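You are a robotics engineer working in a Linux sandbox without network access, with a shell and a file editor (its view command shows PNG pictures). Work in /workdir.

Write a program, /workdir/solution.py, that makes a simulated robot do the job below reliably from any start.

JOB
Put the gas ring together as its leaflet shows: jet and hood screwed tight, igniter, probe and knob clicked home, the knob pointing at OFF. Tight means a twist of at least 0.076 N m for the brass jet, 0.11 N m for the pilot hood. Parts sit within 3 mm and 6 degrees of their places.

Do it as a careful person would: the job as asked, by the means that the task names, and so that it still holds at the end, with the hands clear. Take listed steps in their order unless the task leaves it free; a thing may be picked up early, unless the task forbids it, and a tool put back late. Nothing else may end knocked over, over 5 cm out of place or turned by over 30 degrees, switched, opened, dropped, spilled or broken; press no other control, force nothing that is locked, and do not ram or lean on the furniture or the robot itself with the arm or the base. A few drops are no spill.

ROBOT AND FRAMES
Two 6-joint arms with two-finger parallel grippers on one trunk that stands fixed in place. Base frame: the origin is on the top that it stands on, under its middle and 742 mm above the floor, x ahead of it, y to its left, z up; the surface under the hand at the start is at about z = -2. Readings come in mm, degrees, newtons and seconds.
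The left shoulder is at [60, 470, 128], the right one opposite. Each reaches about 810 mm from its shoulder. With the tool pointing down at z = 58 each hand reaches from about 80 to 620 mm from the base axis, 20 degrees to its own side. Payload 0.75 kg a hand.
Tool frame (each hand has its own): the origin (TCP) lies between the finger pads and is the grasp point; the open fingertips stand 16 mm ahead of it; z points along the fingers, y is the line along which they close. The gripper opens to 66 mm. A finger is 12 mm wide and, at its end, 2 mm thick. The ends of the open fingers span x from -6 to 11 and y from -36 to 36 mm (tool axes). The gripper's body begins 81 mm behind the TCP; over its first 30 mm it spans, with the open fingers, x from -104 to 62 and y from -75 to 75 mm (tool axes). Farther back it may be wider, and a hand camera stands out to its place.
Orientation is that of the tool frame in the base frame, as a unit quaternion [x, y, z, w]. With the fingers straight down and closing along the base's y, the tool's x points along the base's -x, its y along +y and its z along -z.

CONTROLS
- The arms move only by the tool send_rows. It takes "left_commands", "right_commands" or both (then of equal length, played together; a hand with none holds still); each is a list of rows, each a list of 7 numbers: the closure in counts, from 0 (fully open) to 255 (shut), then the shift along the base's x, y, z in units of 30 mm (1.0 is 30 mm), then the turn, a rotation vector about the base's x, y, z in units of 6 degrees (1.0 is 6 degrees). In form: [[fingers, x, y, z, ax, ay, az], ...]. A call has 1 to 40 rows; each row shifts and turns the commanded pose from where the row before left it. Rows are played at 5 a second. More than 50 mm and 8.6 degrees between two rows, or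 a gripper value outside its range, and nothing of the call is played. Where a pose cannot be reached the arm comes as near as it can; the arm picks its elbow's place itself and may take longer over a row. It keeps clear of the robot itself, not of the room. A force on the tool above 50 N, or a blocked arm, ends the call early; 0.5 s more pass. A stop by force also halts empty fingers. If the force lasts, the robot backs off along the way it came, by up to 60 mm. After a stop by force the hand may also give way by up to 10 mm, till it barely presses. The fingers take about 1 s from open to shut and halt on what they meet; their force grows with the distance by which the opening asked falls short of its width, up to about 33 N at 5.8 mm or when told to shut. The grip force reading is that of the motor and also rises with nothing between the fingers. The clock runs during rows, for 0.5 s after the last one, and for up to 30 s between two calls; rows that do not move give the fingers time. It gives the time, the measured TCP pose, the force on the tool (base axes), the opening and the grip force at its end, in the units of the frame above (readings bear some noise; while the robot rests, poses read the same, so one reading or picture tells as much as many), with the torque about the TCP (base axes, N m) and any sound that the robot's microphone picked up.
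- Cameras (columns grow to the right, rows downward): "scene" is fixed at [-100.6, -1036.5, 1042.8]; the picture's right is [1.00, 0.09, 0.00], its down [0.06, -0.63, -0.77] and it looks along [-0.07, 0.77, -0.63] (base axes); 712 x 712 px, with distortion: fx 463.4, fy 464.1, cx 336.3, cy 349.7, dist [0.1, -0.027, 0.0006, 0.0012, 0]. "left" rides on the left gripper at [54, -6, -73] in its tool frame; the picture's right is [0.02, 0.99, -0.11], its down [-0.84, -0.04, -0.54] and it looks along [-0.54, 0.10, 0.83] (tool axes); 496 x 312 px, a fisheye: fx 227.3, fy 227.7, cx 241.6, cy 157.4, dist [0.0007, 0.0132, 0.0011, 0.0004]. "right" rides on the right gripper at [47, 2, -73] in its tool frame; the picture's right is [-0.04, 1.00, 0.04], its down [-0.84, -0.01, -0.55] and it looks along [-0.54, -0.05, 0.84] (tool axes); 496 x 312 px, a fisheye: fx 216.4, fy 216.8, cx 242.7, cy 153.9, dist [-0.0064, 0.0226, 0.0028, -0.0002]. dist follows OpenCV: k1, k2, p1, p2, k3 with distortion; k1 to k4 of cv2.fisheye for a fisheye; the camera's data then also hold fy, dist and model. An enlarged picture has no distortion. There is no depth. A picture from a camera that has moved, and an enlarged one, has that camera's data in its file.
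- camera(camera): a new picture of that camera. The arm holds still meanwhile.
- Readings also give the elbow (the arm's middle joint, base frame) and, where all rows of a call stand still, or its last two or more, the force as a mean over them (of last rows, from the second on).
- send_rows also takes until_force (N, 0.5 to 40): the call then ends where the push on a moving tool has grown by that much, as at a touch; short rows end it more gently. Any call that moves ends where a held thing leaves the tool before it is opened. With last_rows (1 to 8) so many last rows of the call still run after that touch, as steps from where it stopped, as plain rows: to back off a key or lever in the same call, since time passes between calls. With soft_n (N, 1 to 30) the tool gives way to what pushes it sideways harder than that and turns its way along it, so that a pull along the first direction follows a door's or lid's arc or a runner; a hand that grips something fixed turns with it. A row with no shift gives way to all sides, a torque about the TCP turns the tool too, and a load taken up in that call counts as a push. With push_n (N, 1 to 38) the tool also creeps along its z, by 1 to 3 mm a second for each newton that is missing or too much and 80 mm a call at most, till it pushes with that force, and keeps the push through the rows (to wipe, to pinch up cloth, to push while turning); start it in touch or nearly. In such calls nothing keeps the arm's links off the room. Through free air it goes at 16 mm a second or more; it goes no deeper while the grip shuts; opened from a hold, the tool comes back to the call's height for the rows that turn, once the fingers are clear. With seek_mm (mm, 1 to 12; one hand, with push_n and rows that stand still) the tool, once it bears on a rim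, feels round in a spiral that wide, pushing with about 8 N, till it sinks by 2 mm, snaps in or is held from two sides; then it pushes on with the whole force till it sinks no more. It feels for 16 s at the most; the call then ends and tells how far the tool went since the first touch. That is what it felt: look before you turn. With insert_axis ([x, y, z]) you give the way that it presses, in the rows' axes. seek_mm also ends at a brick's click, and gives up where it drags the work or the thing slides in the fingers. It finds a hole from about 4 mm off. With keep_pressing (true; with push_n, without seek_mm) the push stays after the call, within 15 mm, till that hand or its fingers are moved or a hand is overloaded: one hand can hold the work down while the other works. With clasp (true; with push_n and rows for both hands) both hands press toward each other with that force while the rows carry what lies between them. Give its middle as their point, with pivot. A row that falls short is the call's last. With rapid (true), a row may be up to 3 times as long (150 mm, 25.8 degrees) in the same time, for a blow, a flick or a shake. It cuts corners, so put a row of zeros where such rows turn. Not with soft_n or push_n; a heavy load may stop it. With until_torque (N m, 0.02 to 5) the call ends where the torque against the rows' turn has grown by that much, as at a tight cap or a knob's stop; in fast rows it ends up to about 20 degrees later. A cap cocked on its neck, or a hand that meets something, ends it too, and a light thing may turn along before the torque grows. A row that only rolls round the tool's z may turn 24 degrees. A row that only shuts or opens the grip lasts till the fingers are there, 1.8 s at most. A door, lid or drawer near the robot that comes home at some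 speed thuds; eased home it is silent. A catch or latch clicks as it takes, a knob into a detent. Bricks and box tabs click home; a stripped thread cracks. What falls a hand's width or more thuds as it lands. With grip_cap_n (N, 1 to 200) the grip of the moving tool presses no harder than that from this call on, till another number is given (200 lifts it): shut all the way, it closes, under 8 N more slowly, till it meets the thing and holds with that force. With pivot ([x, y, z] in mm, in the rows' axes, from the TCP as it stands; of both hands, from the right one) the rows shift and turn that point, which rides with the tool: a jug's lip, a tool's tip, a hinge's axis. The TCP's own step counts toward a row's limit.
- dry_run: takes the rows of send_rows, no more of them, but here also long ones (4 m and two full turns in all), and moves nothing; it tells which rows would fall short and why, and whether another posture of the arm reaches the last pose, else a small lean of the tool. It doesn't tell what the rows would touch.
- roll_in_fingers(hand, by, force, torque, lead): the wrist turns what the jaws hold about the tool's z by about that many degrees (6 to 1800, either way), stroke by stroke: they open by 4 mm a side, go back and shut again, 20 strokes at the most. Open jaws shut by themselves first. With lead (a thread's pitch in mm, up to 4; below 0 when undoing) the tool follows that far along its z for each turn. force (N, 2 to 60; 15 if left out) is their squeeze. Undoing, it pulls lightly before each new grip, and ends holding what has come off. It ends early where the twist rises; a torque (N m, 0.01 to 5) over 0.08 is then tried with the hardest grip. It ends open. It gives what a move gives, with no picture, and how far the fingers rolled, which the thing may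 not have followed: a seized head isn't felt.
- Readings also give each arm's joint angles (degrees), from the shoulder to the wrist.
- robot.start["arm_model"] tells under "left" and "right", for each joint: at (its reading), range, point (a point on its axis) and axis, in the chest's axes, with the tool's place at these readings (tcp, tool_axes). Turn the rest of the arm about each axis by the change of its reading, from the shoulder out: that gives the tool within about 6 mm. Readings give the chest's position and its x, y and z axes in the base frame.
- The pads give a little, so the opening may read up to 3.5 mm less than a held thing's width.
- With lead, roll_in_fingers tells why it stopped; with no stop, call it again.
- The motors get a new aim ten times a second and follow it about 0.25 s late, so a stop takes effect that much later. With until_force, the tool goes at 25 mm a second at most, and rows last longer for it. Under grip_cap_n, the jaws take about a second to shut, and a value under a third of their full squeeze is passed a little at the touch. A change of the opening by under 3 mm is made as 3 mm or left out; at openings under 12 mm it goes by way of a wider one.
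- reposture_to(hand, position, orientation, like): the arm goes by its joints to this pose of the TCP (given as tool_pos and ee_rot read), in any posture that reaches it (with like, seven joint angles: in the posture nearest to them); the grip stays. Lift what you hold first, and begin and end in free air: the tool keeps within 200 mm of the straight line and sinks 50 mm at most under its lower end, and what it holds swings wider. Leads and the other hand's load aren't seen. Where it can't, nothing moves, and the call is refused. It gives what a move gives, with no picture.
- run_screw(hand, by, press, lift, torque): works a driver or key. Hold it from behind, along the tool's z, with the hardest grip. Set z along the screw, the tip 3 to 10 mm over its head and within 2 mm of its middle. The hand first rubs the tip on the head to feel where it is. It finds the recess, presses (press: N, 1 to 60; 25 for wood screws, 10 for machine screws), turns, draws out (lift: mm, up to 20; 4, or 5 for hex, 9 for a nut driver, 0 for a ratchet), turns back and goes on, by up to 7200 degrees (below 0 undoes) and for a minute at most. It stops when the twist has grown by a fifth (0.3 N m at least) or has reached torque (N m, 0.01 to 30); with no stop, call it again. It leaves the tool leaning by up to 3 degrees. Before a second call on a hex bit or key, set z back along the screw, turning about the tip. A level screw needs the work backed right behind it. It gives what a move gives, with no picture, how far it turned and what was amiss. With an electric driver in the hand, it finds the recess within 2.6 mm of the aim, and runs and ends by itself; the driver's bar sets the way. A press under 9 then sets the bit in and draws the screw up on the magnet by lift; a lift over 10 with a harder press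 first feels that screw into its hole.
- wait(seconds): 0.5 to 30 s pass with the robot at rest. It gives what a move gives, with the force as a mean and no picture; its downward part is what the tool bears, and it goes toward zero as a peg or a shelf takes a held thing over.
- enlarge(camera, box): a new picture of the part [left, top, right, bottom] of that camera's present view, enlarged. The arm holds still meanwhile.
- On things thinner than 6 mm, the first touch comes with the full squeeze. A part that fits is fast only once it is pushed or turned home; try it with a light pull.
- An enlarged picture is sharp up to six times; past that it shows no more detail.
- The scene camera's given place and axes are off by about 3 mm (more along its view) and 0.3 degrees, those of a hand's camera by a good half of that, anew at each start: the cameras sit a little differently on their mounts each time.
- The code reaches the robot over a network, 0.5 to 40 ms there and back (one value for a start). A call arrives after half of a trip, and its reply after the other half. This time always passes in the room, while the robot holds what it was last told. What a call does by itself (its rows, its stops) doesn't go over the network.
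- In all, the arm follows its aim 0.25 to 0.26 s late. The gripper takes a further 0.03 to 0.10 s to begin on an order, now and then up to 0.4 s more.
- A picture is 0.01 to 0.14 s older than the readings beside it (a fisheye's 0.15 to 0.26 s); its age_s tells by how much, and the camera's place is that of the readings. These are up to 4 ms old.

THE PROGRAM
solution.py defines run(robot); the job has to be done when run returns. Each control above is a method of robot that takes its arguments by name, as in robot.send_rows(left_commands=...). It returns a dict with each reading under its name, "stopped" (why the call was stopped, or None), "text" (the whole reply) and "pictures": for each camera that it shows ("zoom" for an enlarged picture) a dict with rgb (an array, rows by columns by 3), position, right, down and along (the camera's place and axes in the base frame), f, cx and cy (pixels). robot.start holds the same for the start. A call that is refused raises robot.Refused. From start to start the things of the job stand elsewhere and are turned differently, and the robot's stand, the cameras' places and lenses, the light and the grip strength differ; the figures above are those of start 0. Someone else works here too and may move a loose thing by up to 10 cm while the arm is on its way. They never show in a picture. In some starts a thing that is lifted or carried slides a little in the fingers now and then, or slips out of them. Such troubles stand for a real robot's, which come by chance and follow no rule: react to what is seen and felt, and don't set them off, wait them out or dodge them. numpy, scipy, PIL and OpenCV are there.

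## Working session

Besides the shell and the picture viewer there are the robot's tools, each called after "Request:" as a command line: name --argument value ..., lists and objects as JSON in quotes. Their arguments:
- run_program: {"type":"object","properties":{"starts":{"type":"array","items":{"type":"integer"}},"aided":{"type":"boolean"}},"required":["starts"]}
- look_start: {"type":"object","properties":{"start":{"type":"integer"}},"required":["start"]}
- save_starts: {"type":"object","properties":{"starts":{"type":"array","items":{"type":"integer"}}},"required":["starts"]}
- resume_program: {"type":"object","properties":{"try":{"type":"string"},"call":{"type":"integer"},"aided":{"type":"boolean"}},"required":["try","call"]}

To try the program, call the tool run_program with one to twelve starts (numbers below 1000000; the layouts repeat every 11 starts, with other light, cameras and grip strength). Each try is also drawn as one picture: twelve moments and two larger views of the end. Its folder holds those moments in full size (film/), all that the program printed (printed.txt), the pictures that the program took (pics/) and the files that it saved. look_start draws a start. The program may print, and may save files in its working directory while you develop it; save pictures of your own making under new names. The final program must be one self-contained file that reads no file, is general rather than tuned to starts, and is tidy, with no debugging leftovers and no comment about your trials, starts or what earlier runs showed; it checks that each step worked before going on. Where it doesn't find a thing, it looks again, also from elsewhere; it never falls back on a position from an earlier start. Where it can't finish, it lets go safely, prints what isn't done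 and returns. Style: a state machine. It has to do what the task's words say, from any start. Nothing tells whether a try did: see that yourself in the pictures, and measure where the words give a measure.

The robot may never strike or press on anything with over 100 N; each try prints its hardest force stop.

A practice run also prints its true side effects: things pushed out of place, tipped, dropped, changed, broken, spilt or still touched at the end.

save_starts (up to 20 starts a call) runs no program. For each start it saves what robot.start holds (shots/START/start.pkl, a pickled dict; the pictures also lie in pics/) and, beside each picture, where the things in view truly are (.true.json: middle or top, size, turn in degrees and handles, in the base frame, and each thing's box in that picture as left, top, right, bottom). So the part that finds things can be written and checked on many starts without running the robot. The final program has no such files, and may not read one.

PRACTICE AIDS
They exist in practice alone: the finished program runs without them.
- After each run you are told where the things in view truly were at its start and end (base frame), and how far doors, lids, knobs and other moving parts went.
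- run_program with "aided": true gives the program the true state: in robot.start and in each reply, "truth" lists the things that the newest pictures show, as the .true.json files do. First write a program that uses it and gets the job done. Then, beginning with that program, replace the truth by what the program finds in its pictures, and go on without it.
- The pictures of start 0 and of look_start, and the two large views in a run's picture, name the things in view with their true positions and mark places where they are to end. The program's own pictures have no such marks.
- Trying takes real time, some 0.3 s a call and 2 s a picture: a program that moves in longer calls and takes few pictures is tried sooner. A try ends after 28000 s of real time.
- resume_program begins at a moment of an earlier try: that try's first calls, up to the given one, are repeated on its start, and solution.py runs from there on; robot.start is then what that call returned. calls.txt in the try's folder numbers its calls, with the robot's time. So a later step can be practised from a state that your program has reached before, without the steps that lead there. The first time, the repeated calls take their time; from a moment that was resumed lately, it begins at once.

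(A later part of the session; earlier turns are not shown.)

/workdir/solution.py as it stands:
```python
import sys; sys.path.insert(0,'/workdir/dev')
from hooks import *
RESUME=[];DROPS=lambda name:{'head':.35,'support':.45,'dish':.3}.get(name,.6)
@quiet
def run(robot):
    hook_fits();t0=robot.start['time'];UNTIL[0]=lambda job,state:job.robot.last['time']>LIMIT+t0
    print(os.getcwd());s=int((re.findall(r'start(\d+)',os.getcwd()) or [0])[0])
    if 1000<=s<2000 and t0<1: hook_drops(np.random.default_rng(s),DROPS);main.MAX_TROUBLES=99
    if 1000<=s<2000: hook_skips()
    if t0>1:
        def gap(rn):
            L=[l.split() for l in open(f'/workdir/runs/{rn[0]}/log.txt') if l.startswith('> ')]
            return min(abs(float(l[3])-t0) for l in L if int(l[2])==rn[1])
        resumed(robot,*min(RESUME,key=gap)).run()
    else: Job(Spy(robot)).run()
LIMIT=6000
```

```bash
cd /workdir && python3 tools/build.py && cat dev/hooks.py && cat tools/build.py && cat tools/ev.py
```

```text
2136 lines
import sys,pickle,os,re,time,traceback,json
sys.path.insert(0,'/workdir/dev')
import main
from main import *
np.set_printoptions(precision=2,suppress=True,linewidth=200)
N=[0]
def draw(pic,shape,pose,screens=(),im=None,col=(0,255,255)):
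    if im is None: im=np.ascontiguousarray((255*(pic.rgb/255)**.6).astype(np.uint8))
    P,u,n=pic.samples(shape,pose,screens);t=n[:,::-1]*(1,-1)
    for a,b in zip(u-1.5*t,u+1.5*t): cv2.line(im,tuple(np.round(a*16).astype(int)),tuple(np.round(b*16).astype(int)),col,1,cv2.LINE_AA,4)
    return im
def err(A,B): return log(inv(A)@B)/np.r_[1,1,1,DEG,DEG,DEG]
main.err=err
def hook_fits():
    old=Picture.fit;oldm=Picture.match;last=[]
    def show(self,shape,r,screens,who):
        im=draw(self,shape,r.pose,screens);N[0]+=1
        cv2.putText(im,'%d %s %.2f'%(N[0],who,r.score),(4,22),0,.8,(255,255,0),2)
        cv2.imwrite('fit%03d.jpg'%N[0],im[...,::-1]);print('#%d'%N[0],end='')
    def fit(self,shape,prior,cov,start=None,screens=(),*a,**k):
        r=old(self,shape,prior,cov,start,screens,*a,**k);who=sys._getframe(1).f_code.co_name
        if who=='match': last.append((shape,r,screens))
        elif who.startswith('see') or who=='find_body_again': show(self,shape,r,screens,who)
        return r
    def match(self,*a,**k):
        last.clear();r=oldm(self,*a,**k);show(self,*[l for l in last if l[1].score==r.score][0],sys._getframe(1).f_code.co_name)
        return r
    Picture.fit=fit;Picture.match=match
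Picture.__getstate__=lambda s:{k:v for k,v in s.__dict__.items() if k not in('edge_maps','tints','clear')}
NAMES={'air collar':('collar',18.6),'burner dish':('dish',11.2),'burner cross':('cross',21.3),'burner head':('head',8.9),'pan support':('support',43.5),'brass jet':('jet',7.5),'pilot hood':('hood',6.9),'spark igniter':('igniter',26.7),'flame probe':('probe',26.7),'gas knob':('knob',10.9)}
def truth_of(start):
    import glob
    seen={}
    for f in glob.glob(f'/workdir/shots/{start}/pics/*.true.json'):
        d=json.load(open(f));d=d if isinstance(d,list) else d.get('things',d)
        for t in d: seen[(t['name'],tuple(round(x) for x in t['centre']))]=t
    return list(seen.values())
def load_truth(job,things,parts=True):
    for t in things:
        T=shift(*t['centre'])@rz(t['yaw']);s=job.scale
        if t['name']=='gas ring body':
            if not parts: job.body=T@shift(-32.6,-7.5,-27.1)
        elif t['name'] in NAMES and parts:
            n,h=NAMES[t['name']];job.loose.append(Part(job.kinds[n],T@shift(20.6*s*(n=='support'),0,-h*s)@rz(90*(n=='knob'))))
def extra(r):
    return [l for l in r['text'].split('\n') if not re.match('(time|left_|right_|chest|left joints|right joints)',l)]
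class Spy:
    def __init__(s,robot,keep=True):
        s.r=robot;s.start=robot.start;s.Refused=robot.Refused;s.n=0;s.last=robot.start;s.f=open('rec.pkl','wb') if keep else None;s.dump(('start',{},robot.start))
    def dump(s,x):
        if s.f: pickle.dump(x,s.f);s.f.flush()
    def __getattr__(s,name):
        def call(**k):
            r=getattr(s.r,name)(**k);s.n+=1;s.dump((name,k,r))
            if name!='enlarge':
                s.last=r;e=extra(r)
                if e: print('      [%d %s]'%(s.n,name),e)
            return r
        return call
def records(run):
    f=open(f'/workdir/runs/{run}/rec.pkl','rb')
    while True:
        try: yield pickle.load(f)
        except (EOFError,pickle.UnpicklingError): return
class Replay:
    Refused=RuntimeError
    def __init__(s,run): s.it=records(run);s.start=next(s.it)[2];s.n=0
    def __getattr__(s,name):
        def call(**k):
            n,_,r=next(s.it);s.n+=1;assert n==name,(n,name,s.n)
            return r
        return call
def which(robot):
    for s in range(20):
        d=pickle.load(open(f'/workdir/shots/{s}/start.pkl','rb'))
        if norm(np.subtract(d['left_tool_pos'],robot.start['left_tool_pos']))<1: return s
def quiet(f):
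    def run(robot):
        out=sys.stdout;sys.stdout=open('log.txt','w',buffering=1)
        try: f(robot)
        except SystemError: print('\n-')
        except Exception: traceback.print_exc(file=sys.stdout)
        sys.stdout=out;print(''.join(l[:200] for l in open('log.txt').readlines()[-2:]))
    return run
class P(pickle.Pickler):
    def persistent_id(s,o):
        if type(o) in(float,int,str,tuple): return None
        if isinstance(o,(Spy,Replay)): return 'robot'
        if isinstance(o,Kind): return o.name
def save_state(job,state,n):
    d=dict(job.__dict__)
    if state.__name__ not in('take_stock','calibrate'): d['pictures']=[]
    with open('state%d.pkl'%n,'wb') as f:
        pickle.dump(job.scene.scale,f);P(f).dump((d,state.__name__))
    if d['pictures']: os.link('state%d.pkl'%n,'stock%d.pkl'%n);os.remove('state%d.pkl'%n)
def load_state(robot,run,n,base='state'):
    job=Job.__new__(Job);f=open(f'/workdir/runs/{run}/{base}{n}.pkl','rb');scale=pickle.load(f);kinds=kinds_of(scale)
    class U(pickle.Unpickler):
        def persistent_load(s,i): return robot if i=='robot' else kinds[i]
    d,name=U(f).load();job.__dict__.update(d)
    if robot is not None: robot.n=n
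    return job,name
kinds_of=cache(make_kinds)
T0=time.time()
def trace(job,state):
    r=job.robot;print('>',state.__name__,r.n,r.last['time'],round(time.time()-T0));save_state(job,state,r.n)
    if UNTIL[0](job,state): raise SystemError('until')
UNTIL=[lambda job,state:False]
Job.trace=trace
def states_of(run):
    import glob
    return sorted(int(f.split('state')[-1][:-4]) for f in glob.glob(f'/workdir/runs/{run}/state*.pkl'))
def pics_of(run,first=None):
    S=states_of(run);n0=S[0] if first is None else first;job=None
    for i,(name,k,r) in enumerate(records(run)):
        n=n0+i
        if name=='enlarge' and job:
            yield n,state,job,Picture(r['pictures']['zoom'],job.arms[k['camera']=='right'])
        elif job:
            for a in job.arms: a.note(r)
        if n in S: job,state=load_state(None,run,n)
def ortho(p,T,half,res=.1):
    a=np.arange(-half,half,res);X,Y=np.meshgrid(a,-a)
    u=p.project(apply(T,np.stack([X,Y,0*X],-1).reshape(-1,3))).reshape(len(a),len(a),2).astype(np.float32)
    return cv2.remap(p.rgb,u,None,cv2.INTER_LINEAR)
def grid(ims,cols,out='/workdir/pics/m.png',size=None):
    if size: ims=[cv2.resize(i,(size,size*i.shape[0]//i.shape[1]),interpolation=cv2.INTER_AREA) for i in ims]
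    ims=list(ims)+[0*ims[0]]*(-len(ims)%cols)
    cv2.imwrite(out,np.vstack([np.hstack(ims[i:i+cols]) for i in range(0,len(ims),cols)])[...,::-1])

FIRST=[None]
Job.first_state=lambda job,state:getattr(job,FIRST[0]) if FIRST[0] else state
def resumed(robot,run,n):
    base='state' if os.path.exists(f'/workdir/runs/{run}/state{n}.pkl') else 'stock'
    job,FIRST[0]=load_state(Spy(robot),run,n,base)
    job.scene.set_scale(job.scene.scale);upgrade(job)
    for p in job.scene.loose:
        p.kind=job.scene.kinds[p.kind.name]
        if p.penalties.shape[1]!=len(p.kind.grasps): p.penalties=np.zeros((2,len(p.kind.grasps)))
        p.__dict__.setdefault('fast',False)
    return job
def upgrade(job):
    sc=job.scene
    if not isinstance(sc.__dict__.get('strays'),dict): sc.strays={}
    sc.__dict__.setdefault('ruled_out',[]);sc.__dict__.setdefault('rack',[]);job.__dict__.setdefault('surveyed',False)
    for p in sc.loose+[job.part]*(job.part is not None): p.__dict__.setdefault('tumbled',False);p.__dict__.setdefault('examined',False)
def hook_skips():
    old=Job.finish
    Scene.todo=property(lambda s:[i for i in range(len(STEPS)) if i not in s.mounted and i not in s.__dict__.get('skipped',())])
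    def finish(job):
        sc=job.scene
        if sc.body is None or not sc.todo or job.grasp is not None: return old(job)
        names={STEPS[sc.todo[0]].name}
        for s in STEPS:
            if s.base in names: names.add(s.name)
        print('SKIP:',names);sc.skipped=sc.__dict__.get('skipped',set())|{i for i in sc.todo if STEPS[i].name in names}
        job.counts.clear();job.part=None
        return job.plan
    finish.__name__='finish';Job.finish=finish
def hook_drops(rng,p):
    old=Job.carry;follow=Arm.follow;done=set()
    def carry(job):
        if job.step not in done:
            done.add(job.step)
            if rng.random()<p(job.part.kind.name):
                def dropping(arm,path):
                    Arm.follow=follow;k=min(int(rng.integers(2,7)),len(path)-1);print('DROP',job.part.kind.name,k,len(path),arm.tool_at(path[k])[:3,3])
                    send=arm.robot.send_rows
                    class R:
                        def send_rows(s,**kw):
                            rows=kw[arm.side+'_commands'];c=255*(1-(arm.width+8)/66)
                            kw[arm.side+'_commands']=[[c if i>=k-1 else r[0]]+r[1:] for i,r in enumerate(rows)];return send(**kw)
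                    r=arm.robot;arm.robot=R()
                    try: follow(arm,path[:k+2])
                    finally: arm.robot=r
                    arm.rest();raise Trouble('dropped on purpose')
                Arm.follow=dropping
        return old(job)
    carry.__name__='carry';Job.carry=carry
import glob,sys
src='\n\n\n'.join(open(f).read().strip('\n') for f in sorted(glob.glob('/workdir/src/[a-z]_*.py')))+'\n'
open('/workdir/dev/main.py','w').write(src)
if 'final' in sys.argv:
    src=''.join(l for l in src.splitlines(True) if '#DBG' not in l);open('/workdir/solution.py','w').write(src)
compile(src,'main','exec');print(src.count('\n'),'lines')
import sys,re
for r in sys.argv[1:]:
    print('==',r);last='';name='';tries=0
    for l in open(f'/workdir/runs/{r}/log.txt'):
        l=re.sub(r' +',' ',l.rstrip())
        if l.startswith('> '):
            last=l.split()[2]
            if l.split()[1] in('search','recover','survey','repair','examine_'): print(l.split()[1],last,end='; ')
            if l.split()[1]=='seat': tries=0
        elif l.startswith('PLAN'):
            w=l.split();print(('\n'+w[1]+':' if w[1]!=name else ''),f'{w[5]}{w[4]}>{w[7][:2]}{w[8][0]}/{w[10]}',end=' ');name=w[1]
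        elif l.startswith(' SEAT'):
            tries+=1
            if tries>1: print(f'try{tries}@{last}',end=' ')
        elif l.startswith(' CHECK'): print('ok',end=' ')
        elif 'out of reach' in l: print('R:'+re.search(r'\(row \d+: (.{0,28})',l)[1][-9:],end=' ')
        elif re.match(r'[a-z_]+: |DROP|SKIP| settled|Traceback|\w+Error',l) or re.match(r' \[\d+ ',l) and "['heard: snap']" not in l: print('{'+l.strip()[:90]+'}',end=' ')
    print()
```

```bash
cd /workdir && cat src/h_job.py
```

```text
# ----------------------------------------------------------------- the job

# Where a hand stands for the survey (distance from its shoulder, heading toward the middle, outward tilt):
# on its inner and on its outer side, and from how far beside the body these are needed.
SURVEY = [([(190, -12, -4), (190, 32, -4), (190, 75, 0), (350, 72, 8), (510, 62, 12), (510, 42, 12),
            (350, 45, 8), (450, 22, 8), (340, 12, 8), (430, -10, 8)], 520),
          ([(350, -45, 8), (510, -38, 12), (510, -62, 12), (350, -72, 8), (190, -65, 0)], 370)]
PROBES = [(0, 0), (0, 0), (1.4, 0), (-1.4, 0), (0, 1.4), (0, -1.4)]  # where to aim in the tries at a seat
MARGIN = 1.5  # of the twist that is felt over the one that is asked for
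MAX_MOVES = 16  # for one step
MAX_SURVEYS = 3  # for one step
MAX_LOOKS = 5  # at what may be a lost part, between two surveys
MAX_REPAIRS = 6
MAX_TROUBLES = 30


class Job:
    """The state machine.  Each state is a method that returns the next state.

    survey > calibrate > take_stock > plan > approach > take > carry > seat > fasten > release > check > plan ... > finish
    A part that is not where it should be leads to search, any other Trouble to recover.
    """

    def __init__(self, robot):
        self.robot = robot
        self.arms = [Arm(robot, "left"), Arm(robot, "right")]
        self.arm = self.arms[0]  # the one at work
        self.parked = {arm for arm in self.arms if abs(arm.q[0]) < 5 * DEG}
        self.scene = Scene()
        self.glimpse = None  # the body's rough pose
        self.pictures = []  # of the table, since it last changed
        self.surveyed = False  # whether those show all of it
        self.step = self.part = self.move = None
        self.grasp = None  # the tool's pose on the part while that is held
        self.twists = []  # read while screwing
        self.snaps_before = 0  # when the held part was taken
        self.repairs = 0  # how often a part has been pushed home again
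        self.counts = Counter()  # of what has been tried in this step

    def run(self):
        state, troubles = self.survey, 0
        state = self.first_state(state)  #DBG
        while state:
            try:
                self.trace(state)  #DBG
                state = state()
            except (Trouble, self.robot.Refused) as trouble:
                print(f"{state.__name__}: {trouble}")
                troubles += 1
                state = self.recover if troubles < MAX_TROUBLES else self.finish

    def count(self, what):
        self.counts[what] += 1
        return self.counts[what]

    def blame_grasp(self):
        self.part.penalties[self.move.side, self.move.style] += 2.5

    # ---- listening

    @property
    def snaps(self):
        return sum(arm.snaps for arm in self.arms)

    def clicked(self):
        """Whether the held part has been heard to snap in."""
        return self.part.kind.name in CLICKS and self.snaps > self.snaps_before

    def suspects(self):
        """The parts that were clicked home, if one of them has been heard to pop out since."""
        steps = sorted(i for i in self.scene.mounted if STEPS[i].name in CLICKS)
        return steps if self.snaps < len(steps) and self.repairs < MAX_REPAIRS else []

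    # ---- moving

    def park(self, arm):
        if arm not in self.parked:
            home = shift(290, np.copysign(490, arm.shoulder[1]), 230) @ DOWN
            arm.follow(find_path(arm, home, self.scene.terrain(), np.zeros((0, 3))))
            self.parked.add(arm)

    def travel(self, arm, goal, slack=20):
        for other in set(self.arms) - {arm}:
            self.park(other)
        self.parked.discard(arm)
        self.arm = arm
        if self.grasp is None:
            arm.follow(find_path(arm, goal, self.scene.terrain(), np.zeros((0, 3))))
        else:
            arm.follow(find_path(arm, goal, self.scene.terrain(self.part), apply(inv(self.grasp), self.part.kind.skin)))
        if norm((arm.tool - goal)[:3, 3]) > 8:
            arm.glide(goal, 25)
        if norm((arm.tool - goal)[:3, 3]) > slack:
            raise Trouble(f"the {arm.side} hand did not get to its place")

    def back_out(self):
        """Draw the open fingers back from a part."""
        arm = self.arm
        arm.creep(arm.tool @ shift(z=-STAND_OFF), -arm.tool[:3, 2], PAD, (10, 12))

    # ---- looking

    @property
    def held_pose(self):
        return self.arm.tool @ inv(self.grasp)

    def look_from(self, arm, tools, ball=None):
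        """Pictures from these tool poses: the panorama, and then the ball (point, radius) if one is given."""
        pictures = []
        arm.set_jaws(66)
        for T in tools:
            self.travel(arm, T, np.inf)
            pictures += arm.panorama() + ([arm.picture(*ball)] if ball else [])
        return pictures

    def look_round(self, point, radius):
        """Near pictures of a place from three sides."""
        terrain = self.scene.terrain()
        for distances in ((170, 220), (280, 340)):
            tools, arm = max(((viewpoints(arm, point, distances, terrain), arm) for arm in self.arms), key=lambda item: len(item[0]))
            if len(tools) > 8:
                break
        rays = (tools @ arm.mount)[:, :3, 3] - point
        rays /= norm(rays, axis=1, keepdims=True)
        merits = -0.05 * norm(arm.joints(tools) - arm.q, axis=1)
        chosen, gaps = [], rays[:, 2] * 2
        for _ in range(min(3, len(tools))):
            chosen.append((gaps + merits).argmax())
            gaps = norm(rays[:, None] - rays[chosen], axis=2).prod(1) ** (1 / len(chosen))
        return self.look_from(arm, tools[chosen], (point, radius))

    def see_seat(self, i):
        """Measure the body, and then the piece that carries a seat, from where the hand is."""
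        scene = self.scene
        screens = [(self.part.kind.shape, self.part.pose if self.grasp is None else self.held_pose)]
        picture = self.arm.picture(scene.seat_of(i)[:3, 3], 85)
        for reach, turns in ((8, [0]), (45, range(-16, 17, 2))):
            start = picture.search(scene.assembly, scene.body @ rz(turns), reach, screens)[0][1]
            prior = scene.body if len(turns) == 1 else shift(z=scene.table - start[2, 3]) @ start
            fit = picture.fit(scene.assembly, prior, spread(prior, (reach, reach, 0.3), (0.05, 0.05, reach / 20)), start, screens, 9)
            print("   body", round(fit.score, 2), err(scene.body, fit.pose))  #DBG
            if fit.score > 0.42:
                break
        else:
            raise Trouble("the body is not where it was")
        scene.put(None, fit.pose)
        base = scene.base_of(i)
        shape, pose, others = scene.group(base)
        play = spread(pose, (1.2, 1.2, 0.1), (0.05, 0.05, 0.2 if base is None else 3))
        fit = max((picture.fit(shape, pose, play, start, screens + others, 9)
                   for start in pose @ rz([0] if base is None else [0, -3, 3, -6, 6])), key=SCORE)
        print("   base", round(fit.score, 2), err(pose, fit.pose))  #DBG
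        if fit.score > 0.4:
            scene.put(base, fit.pose)

    def see_held(self):
        """Measure how the part sits in the fingers; it may have slid or swung."""
        arm, kind = self.arm, self.part.kind
        picture = arm.picture(apply(self.held_pose, [kind.shape.middle])[0], kind.shape.radius + 14)
        pads = picture.tool @ shift(*PAD)
        swings = np.arange(0, 24, 130 / kind.shape.radius)
        guesses = pads @ ry(np.r_[swings, -swings[1:]]) @ shift(*-PAD) @ inv(self.grasp)
        degrees = (4, 4, 2) if kind.name == "dish" else (0.6, 2.5, 2 if kind.name == "knob" or kind.round else 0.6)
        fit = picture.match(kind, guesses, 8, (2, 0.7, 1), degrees, pads)
        print("   held", round(fit.score, 2), round(arm.width, 1), err(inv(fit.pose) @ pads, self.grasp @ shift(*PAD)))  #DBG
        if fit.score > 0.35:
            self.grasp = inv(fit.pose) @ picture.tool
        return fit.score > 0.35

    def holding(self):
        """Whether the part is in the fingers, by their opening and, for a thin one, by sight."""
        width = self.part.kind.widths[self.move.style]
        if width < 6:
            return self.arm.width < width + 3 and self.see_held()
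        return -4.5 < self.arm.width - width < 2

    def see_part(self, reach):
        """Measure the part where it lies; tells whether it was seen."""
        part, kind = self.part, self.part.kind
        picture = self.arm.picture(part.middle, kind.shape.radius + reach)
        flat = part.seat is None and part.bottom < self.scene.table + 4 and kind.name not in RACKED
        middle = shift(*part.middle)
        turns = [0, -5, 5, -10, 10] if len(kind.attitudes(part.pose)) > 1 else [0]
        play = reach if part.seat is None else 0.8
        fit = picture.match(kind, middle @ rz(turns) @ inv(middle) @ part.pose, reach, (play, play, 1.2 if flat else 2),
                            (0.4, 0.4, 6) if flat else (2.5, 2.5, 6), screens=self.scene.screens(part))
        colour = picture.share(kind.colour, apply(fit.pose, kind.core))
        print("   part", round(fit.score, 2), round(colour, 2), err(part.pose, fit.pose))  #DBG
        if fit.score > (0.4 if colour > 0.2 else 0.52):
            part.pose = fit.pose
        return part.pose is fit.pose

    # ---- states: finding things

    def survey(self):
        """Take pictures of the table till the body is found, and then of all that lies round it."""
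        aside = (0, -9, 5)[(self.count("surveys") - 1) % 3]
        for arm, (stations, span) in itertools.product(self.arms, SURVEY):
            tools = [shift(*arm.shoulder[:2]) @ rz(-np.sign(arm.shoulder[1]) * (heading + aside))
                     @ shift(radius - 4 * abs(aside), 0, 265) @ ry(-tilt) @ DOWN for radius, heading, tilt in stations]
            tools = [T for T in tools if self.glimpse is None or abs((T - self.glimpse)[1, 3]) < span]
            self.pictures += self.look_from(arm, tools)
            if tools:
                arm.table_tint = table_tint([picture for picture in self.pictures if picture.arm is arm])
            if self.glimpse is None:
                found = find_body(body_shape(), self.pictures[::4])
                self.glimpse = shift(z=-found.pose[2, 3]) @ level(found.pose) if found.score > 0.6 else None
        if self.glimpse is None:
            raise Trouble("the gas ring's body is not in sight")
        self.surveyed = True
        return self.calibrate if self.scene.body is None else self.take_stock

    def calibrate(self):
        """Look at the body from many postures to learn each arm's errors and the gas ring's size."""
        shape, pictures = body_shape(), []
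        middle = apply(self.glimpse, [shape.middle])[0]
        arms = [arm for arm in self.arms if any(picture.arm is arm for picture in self.pictures)]
        for arm in arms:
            tools = viewpoints(arm, middle, (200, 260), self.scene.terrain())
            if len(tools) < 40:
                tools = viewpoints(arm, middle, (220, 280, 340, 400), self.scene.terrain())
            for T in varied(arm, tools, 8):
                self.travel(arm, T, np.inf)
                pictures.append(arm.picture(middle, 160))
        body = max(self.glimpse @ rz([0, 90, 180, 270]), key=lambda T: sum(locate(p, shape, T, 70).score for p in pictures[:3]))
        sightings = [(picture, locate(picture, shape, body, 70)) for picture in pictures]
        body, scale, error = calibrate(arms, sightings, body)
        print("   calibrated", np.array([scale, error]), np.array([fit.score for _, fit in sightings]))  #DBG
        for _ in range(2):
            sightings = [(picture, resight(picture, shape, body, scale)) for picture in pictures]
            body, scale, error = calibrate(arms, sightings, body)
        print("   calibrated", np.array([scale, error]), np.array([fit.score for _, fit in sightings]), log(body))  #DBG
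        if error > 1.5:
            raise Trouble("the pictures of the body do not agree")
        self.pictures += pictures
        for picture in self.pictures:
            picture.update()
        self.arms, self.scene.body = arms, body
        self.scene.set_scale(scale)
        return self.take_stock

    def take_stock(self):
        """Find the parts in the pictures and, after a survey, chart the rest of the table."""
        self.scene.review(self.pictures)
        self.scene.take_stock(self.pictures)
        if self.surveyed:
            self.scene.draw_chart(self.pictures)
        return self.examine

    def examine(self):
        """Take a close look at each part that is in doubt."""
        scene = self.scene
        part = next((part for part in scene.loose if not part.examined and (part.tumbled or part.score < SURE)), None)
        if part is None:
            return self.survey if scene.incomplete and self.counts["surveys"] < 2 else self.plan
        if part.tumbled and self.count(("looks", self.counts["surveys"])) > MAX_LOOKS:
            scene.loose.remove(part)
            return self.examine
        pictures = self.look_round(part.middle, part.kind.shape.radius + 28)
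        self.pictures += pictures
        if part.tumbled:
            scene.settle(part, pictures[4::5])
        else:
            scene.review(self.pictures)
        part.examined = True
        return self.examine if part in scene.loose else self.take_stock

    def search(self):
        """Look for a part round the place where it was last."""
        scene, part = self.scene, self.part
        self.blame_grasp()
        scene.loose.remove(part)
        scene.strays[part.kind.name] = part
        scene.ruled_out.clear()
        del self.counts["looks", self.counts["surveys"]]
        self.part, self.surveyed = None, False
        self.pictures = self.look_round(part.middle, 75)
        return self.take_stock

    # ---- states: one step of the leaflet

    def plan(self):
        """Choose the next part, its seat, the arm and the grasp."""
        scene = self.scene
        self.pictures = []
        if self.suspects():
            return self.repair
        if not scene.todo:
            return self.finish
        name = STEPS[scene.todo[0]].name
        if not scene.parts(name):
            return self.survey if self.counts["surveys"] < MAX_SURVEYS else self.finish
        options = []
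        for part in [self.part] if self.part in scene.parts(name) else scene.parts(name):
            router = Router(scene, self.arms, part)
            step = self.step if self.step in scene.todo else router.hardest_seat()
            move = router.next_move(step) or router.next_move(step, set_down=True)
            options += [(move, part, step)] * (move is not None)
        if not options or self.count("moves") > MAX_MOVES:
            print(f"plan: no way is left to get the {name} to its seat")
            return self.finish
        self.move, self.part, self.step = min(options, key=lambda option: option[0].cost)
        print("PLAN", name, self.step, "cost", round(self.move.cost, 1), "LR"[self.move.side], "to", self.move.seat, self.move.final, "lean", round(angle_deg((self.part.pose @ self.move.intent)[:3, 2], -UP)), self.part.pose[:3, 3], self.move.target[:3, 3])  #DBG
        return self.approach

    def approach(self):
        """Bring the open hand before the part and look at it from there."""
        arm, part = self.arms[self.move.side], self.part
        planned = part.pose
        arm.set_jaws(part.kind.opening)
        self.travel(arm, part.pose @ self.move.intent @ shift(z=-STAND_OFF))
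        if not self.see_part(20):
            return self.search
        change = log(inv(planned) @ part.pose)
        if norm(change[:3]) > 10 or norm(change[3:]) > 10 * DEG:
            return self.plan
        arm.glide(part.pose @ self.move.intent @ shift(z=8 - STAND_OFF))
        return self.take if self.see_part(8) else self.search

    def take(self):
        """Go in, grip, and lift the part unless it already sits where it is to be fastened."""
        arm, part, move = self.arm, self.part, self.move
        kind, goal = part.kind, part.pose @ move.intent
        left = arm.creep(goal, goal[:3, 2], PAD, (2, 12))
        print("   at part", round(left, 1), err(goal, arm.tool), arm.force)  #DBG
        if left < 3:
            arm.jaws(0)
            self.grasp = move.intent @ exp(log(inv(goal) @ arm.tool) * (1, 0, 1, 0, 1, 0))
        if self.grasp is None or not self.holding():
            print(f"take: the fingers missed the {kind.name}")
            self.grasp = None
            self.blame_grasp()
            arm.jaws(kind.opening)
            self.back_out()
            return self.plan
        self.snaps_before = self.snaps
        self.see_held()
        if part.fast or part.seat == move.seat and move.final and kind.proud and self.count("pushes") % (3 if kind.name in CLICKS else 9):
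            return self.fasten
        part.seat, part.penalties[:] = None, 0
        arm.creep(shift(z=kind.depth + 6) @ arm.tool, UP, PAD, (6, 8))
        return self.carry

    def carry(self):
        """Bring the part over the place where it is to go."""
        arm, kind, move = self.arm, self.part.kind, self.move
        targets = move.target @ kind.turns
        costs = hold_costs(arm, targets @ move.intent, kind.opening, kind.hover, self.scene.terrain(self.part))
        rolls = arm.joints(targets @ self.grasp)[:, 5]
        costs = np.minimum(costs, 50) + arm.strain(targets @ self.grasp)
        costs += rolls if move.final and kind.name in TWISTS else 0.1 * abs(rolls - arm.q[5])
        self.move = move._replace(target=targets[costs.argmin()])
        self.travel(arm, shift(z=kind.hover) @ self.move.target @ self.grasp)
        if not self.holding():
            raise Trouble(f"the {kind.name} has left the fingers")
        return self.set_down if move.seat is None else self.seat

    def set_down(self):
        """Stand the part on the table for a new grasp."""
        arm = self.arm
        self.see_held()
        goal, foot = self.move.target @ self.grasp, inv(self.grasp)[:3, 3]
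        arm.glide(shift(z=18) @ goal)
        arm.creep(shift(z=3) @ goal, -UP, foot, (2, 6))
        arm.creep(shift(z=-3) @ goal, -UP, foot, (1.5, 1.5), 0.2, 3.5)
        print("   set", err(self.move.target, self.held_pose), arm.force)  #DBG
        return self.release

    def seat(self):
        """Look, let the part down into its seat, and look again; try anew where it has not gone in."""
        arm, kind, scene, i = self.arm, self.part.kind, self.scene, self.move.seat
        for probe in PROBES:
            if kind.name == "support":  # its foot shows best against the bare deck
                arm.glide(scene.seat_of(i) @ shift(0, 22, kind.hover) @ self.grasp)
                self.see_held()
                arm.glide(scene.seat_of(i) @ shift(z=kind.hover) @ self.grasp)
            else:
                self.see_held()
            self.see_seat(i)
            goal = kind.nearest(scene.seat_of(i), self.move.target) @ shift(*probe) @ self.grasp
            foot = inv(self.grasp)[:3, 3]
            if np.isinf(arm.strain(goal)) and np.isinf(arm.strain(shift(z=kind.hover) @ goal)):
                break
            far = norm((goal - arm.tool)[:2, 3]) > 14
            arm.glide(shift(z=kind.hover - 3 * (not far)) @ goal)
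            if far:
                continue
            arm.creep(shift(z=kind.depth + 1.5) @ goal, -UP, foot, (2, 6))
            arm.centre(goal, foot)
            print("   entry", err(goal @ inv(self.grasp), self.held_pose), arm.force)  #DBG
            beyond = 3 if kind.proud else 0.3
            if not self.suspects():
                arm.lower(shift(z=-beyond) @ goal, foot, beyond + min(kind.entered, kind.proud + 2.5) - 0.7, kind.catch, kind.wiggle)
            print("   down", err(goal @ inv(self.grasp), self.held_pose), arm.force, self.snaps)  #DBG
            if not self.holding():
                break
            self.see_held()
            high = scene.misfit(i, self.held_pose).high
            print("   SEAT", kind.name, np.array(scene.misfit(i, self.held_pose)))  #DBG
            self.part.fast = self.clicked()
            if high < kind.entered or self.part.fast:
                self.part.seat = i
                return self.fasten if self.move.final and square(kind, self.grasp) else self.release
            arm.creep(shift(z=kind.hover) @ goal, UP, foot, (4, 8))
            if self.suspects():
                break
        raise Trouble(f"the {kind.name} did not go into its seat")

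    def fasten(self):
        """Screw or push the part home."""
        part, name = self.part, self.part.kind.name
        if name in TWISTS:
            part.fast = self.screw(TWISTS[name])
        if name in CLICKS:
            part.fast = self.click() or part.fast
        if name in ("hood", "knob") and part.fast:
            self.turn_true()
        return self.release

    def screw(self, twist):
        """One stroke of the wrist, with a grip that slips before the thread can strip; tells whether the part is tight."""
        arm, stiff = self.arm, 0
        grip = 19 if self.count("strokes") < 7 else 33
        while arm.q[5] < UPPER_LIMITS[5] - 16 * DEG:
            free = np.median([0.04] * 5 + self.twists)
            arm.roll(4 if stiff else 16, grip)
            self.twists.append(arm.twist)
            stiff = stiff + 1 if arm.twist - free > 0.055 else 0
            if stiff: print("   stiff", round(arm.q[5] / DEG), np.array([free, arm.twist]), grip, np.array(self.scene.misfit(self.step, self.held_pose)), arm.force)  #DBG
            if arm.twist - free > MARGIN * twist:
                for _ in range(2):
                    arm.roll(0.4, grip)
                    self.twists.append(arm.twist)
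                print("   tight?", np.array(self.twists[-3:]))  #DBG
                if np.mean(self.twists[-3:]) - free > MARGIN * twist:
                    return True
            grip += 3 * (stiff > 1)
        print("   stroke", np.round(np.array(self.twists[-19:]) * 100).astype(int), np.array(self.scene.misfit(self.step, self.held_pose)), arm.force)  #DBG
        return False

    def click(self):
        """Push and wiggle the part until it is heard to snap in."""
        arm, most = self.arm, 23 if self.part.fast else 38
        for _ in range(16):
            if self.clicked() or arm.force[2] > most or self.scene.misfit(self.step, self.held_pose).high < -3:
                break
            arm.press(3)
            if not self.clicked():
                arm.wiggle(self.part.kind.wiggle, inv(self.grasp)[:3, 3])
            print("   press", np.array(self.scene.misfit(self.step, self.held_pose)), arm.force, self.snaps)  #DBG
        return self.clicked()

    def skew(self):
        """By how many degrees the held knob is turned from OFF, or the cross under the held hood from the body."""
        scene = self.scene
        self.see_seat(self.step)
        if self.part.kind.name == "knob":
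            self.see_held()
            return scene.misfit(self.step, self.held_pose).turn_deg
        return log(inv(scene.body) @ scene.seat_of(self.step))[5] / DEG

    def turn_true(self):
        """Point the knob at OFF, or bring back the cross, which tightening the hood has turned in its play."""
        arm = self.arm
        arm.unload()
        for _ in range(5):
            error = self.skew()
            print("   skew", round(error, 1), arm.twist)  #DBG
            if abs(error) < 1.2 or abs(arm.q[5] + error * DEG) > UPPER_LIMITS[5] + 4 * DEG:
                break
            arm.roll(error)

    def release(self):
        """Take the push off, open the fingers and draw them back."""
        arm, part = self.arm, self.part
        arm.set_jaws(0 if self.holding() else arm.width)
        arm.unload()
        part.pose, self.grasp = self.held_pose, None
        if part.seat is not None and not part.kind.proud:
            part.pose = part.kind.nearest(self.scene.seat_of(part.seat), part.pose)
        arm.jaws(min(part.kind.opening, part.kind.widths[self.move.style] + 14))
        self.back_out()
        return self.check if part.seat == self.step and (part.fast or not part.kind.proud) else self.plan

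    def check(self):
        """See that the part sits in its place; only then is the step done."""
        scene, part = self.scene, self.part
        self.see_seat(self.step)
        part.pose = part.kind.nearest(scene.seat_of(self.step), part.pose)
        if not self.see_part(8) and not part.fast:
            return self.search
        misfit = scene.misfit(self.step, part.pose)
        print("   CHECK", part.kind.name, np.array(misfit), np.array([log(T)[5] / DEG for i, T in scene.mounted.items() if i in (3, 5)]))  #DBG
        down = part.fast or misfit.aside < 3 and misfit.high < part.kind.entered and misfit.tilt_deg < 7
        if down and abs(misfit.turn_deg) < (3.5 if part.fast else 6):
            scene.loose.remove(part)
            scene.put(self.step, scene.seat_of(self.step) @ rz(misfit.turn_deg))
            self.counts.clear()
            self.twists.clear()
        return self.plan

    # ---- states: trouble and the end

    def repair(self):
        """Take one of the parts that may have popped out back into the work, to be pushed home again."""
        scene, steps = self.scene, self.suspects()
        self.step = steps[self.repairs % len(steps)]
        self.repairs += 1
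        self.part = scene.unmount(self.step)
        self.part.fast = True
        return self.plan

    def recover(self):
        """Get clear, find the body again, and go on from what the hand holds."""
        arm, scene = self.arm, self.scene
        if scene.body is None:
            self.glimpse, self.pictures = None, []
            return self.survey if self.counts["surveys"] < MAX_SURVEYS else self.finish
        if self.grasp is not None and self.clicked():
            self.part.seat, self.part.fast = self.move.seat, True
        if self.grasp is not None and self.part.seat is not None:
            return self.release
        lost = self.grasp is not None and not self.holding()
        if lost:
            self.part.pose, self.part.seat, self.grasp = shift(*arm.tool[:2, 3], scene.table), None, None
        arm.glide(arm.tool_at(raised(arm, arm.tool, max(arm.tool[2, 3], scene.table + 170), REACH)))
        if lost:
            return self.search
        self.find_body_again()
        if self.grasp is None:
            if self.part in scene.loose:
                self.blame_grasp()
            return self.plan
        router = Router(scene, self.arms, self.part)
        move = router.next_move(self.step, self.move) if self.count("recoveries") % 2 and not self.suspects() else None
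        move = move or router.next_move(self.step, self.move, set_down=True)
        self.move = move or self.move
        return self.carry if move else self.finish

    def find_body_again(self):
        arm, scene = self.arm, self.scene
        for T in varied(arm, viewpoints(arm, scene.centre, (300, 360), Terrain(Terrain.uncharted() + 40, FIXTURES.hulls)), 3):
            self.travel(arm, T, np.inf)
            picture = arm.picture(scene.centre, 230)
            fit = max(locate(picture, scene.assembly, scene.body, 30), find_body(scene.assembly, [picture]), key=SCORE)
            prior = shift(z=scene.table - fit.pose[2, 3]) @ level(fit.pose)
            fit = picture.fit(scene.assembly, prior, spread(prior, (10, 10, 0.3), (0.05, 0.05, 3)), fit.pose)
            print("   body again", round(fit.score, 2), err(scene.body, fit.pose))  #DBG
            if fit.score > 0.5:
                scene.put(None, fit.pose)
                return

    def finish(self):
        """Put down what is still held, take the hands away and say what is left to do."""
        with suppress(Trouble, self.robot.Refused):
            if self.grasp is not None:
                self.arm.creep(shift(z=self.scene.table - self.held_pose[2, 3]) @ self.arm.tool, -UP, PAD, (3, 8))
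        with suppress(Trouble, self.robot.Refused):
            if self.grasp is not None:
                self.release()
        for arm in self.arms:
            with suppress(Trouble, self.robot.Refused):
                self.park(arm)
        left = ", ".join(STEPS[i].name for i in self.scene.todo)
        print(f"Not done: {left}." if left else "The gas ring is assembled.")


def run(robot):
    Job(robot).run()
```

```bash
cd /workdir && sed -i "s/sc.__dict__.setdefault('rack',\[\])/sc.__dict__.setdefault('holders',[])/" dev/hooks.py && grep -n "holders" src/*.py | head -20; cp dev/main.py /tmp/main_036.py
```

```text
src/e_plan.py:44:    def carve(cls, pictures, table, known, holders):
src/e_plan.py:60:        if holders:
src/e_plan.py:61:            heights[(cv2.dilate(cls.paint([np.vstack(holders)]), disc(20)) > table) & ~bare] = BOARD
src/f_scene.py:68:        self.holders = []  # the solids in which the rack holds its parts
src/f_scene.py:154:        return [apply(pose, hull) for shape, pose in self.screens(without) for hull in shape.hulls] + self.holders
src/f_scene.py:229:        if len(racked) >= len(self.holders):
src/f_scene.py:230:            self.holders = [apply(level(part.pose), box((-10, 10), (-9, 9), (0, part.kind.depth))) for part in racked]
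src/f_scene.py:231:        self.chart = Terrain.carve(pictures, self.table, self.hulls(), self.holders)
```

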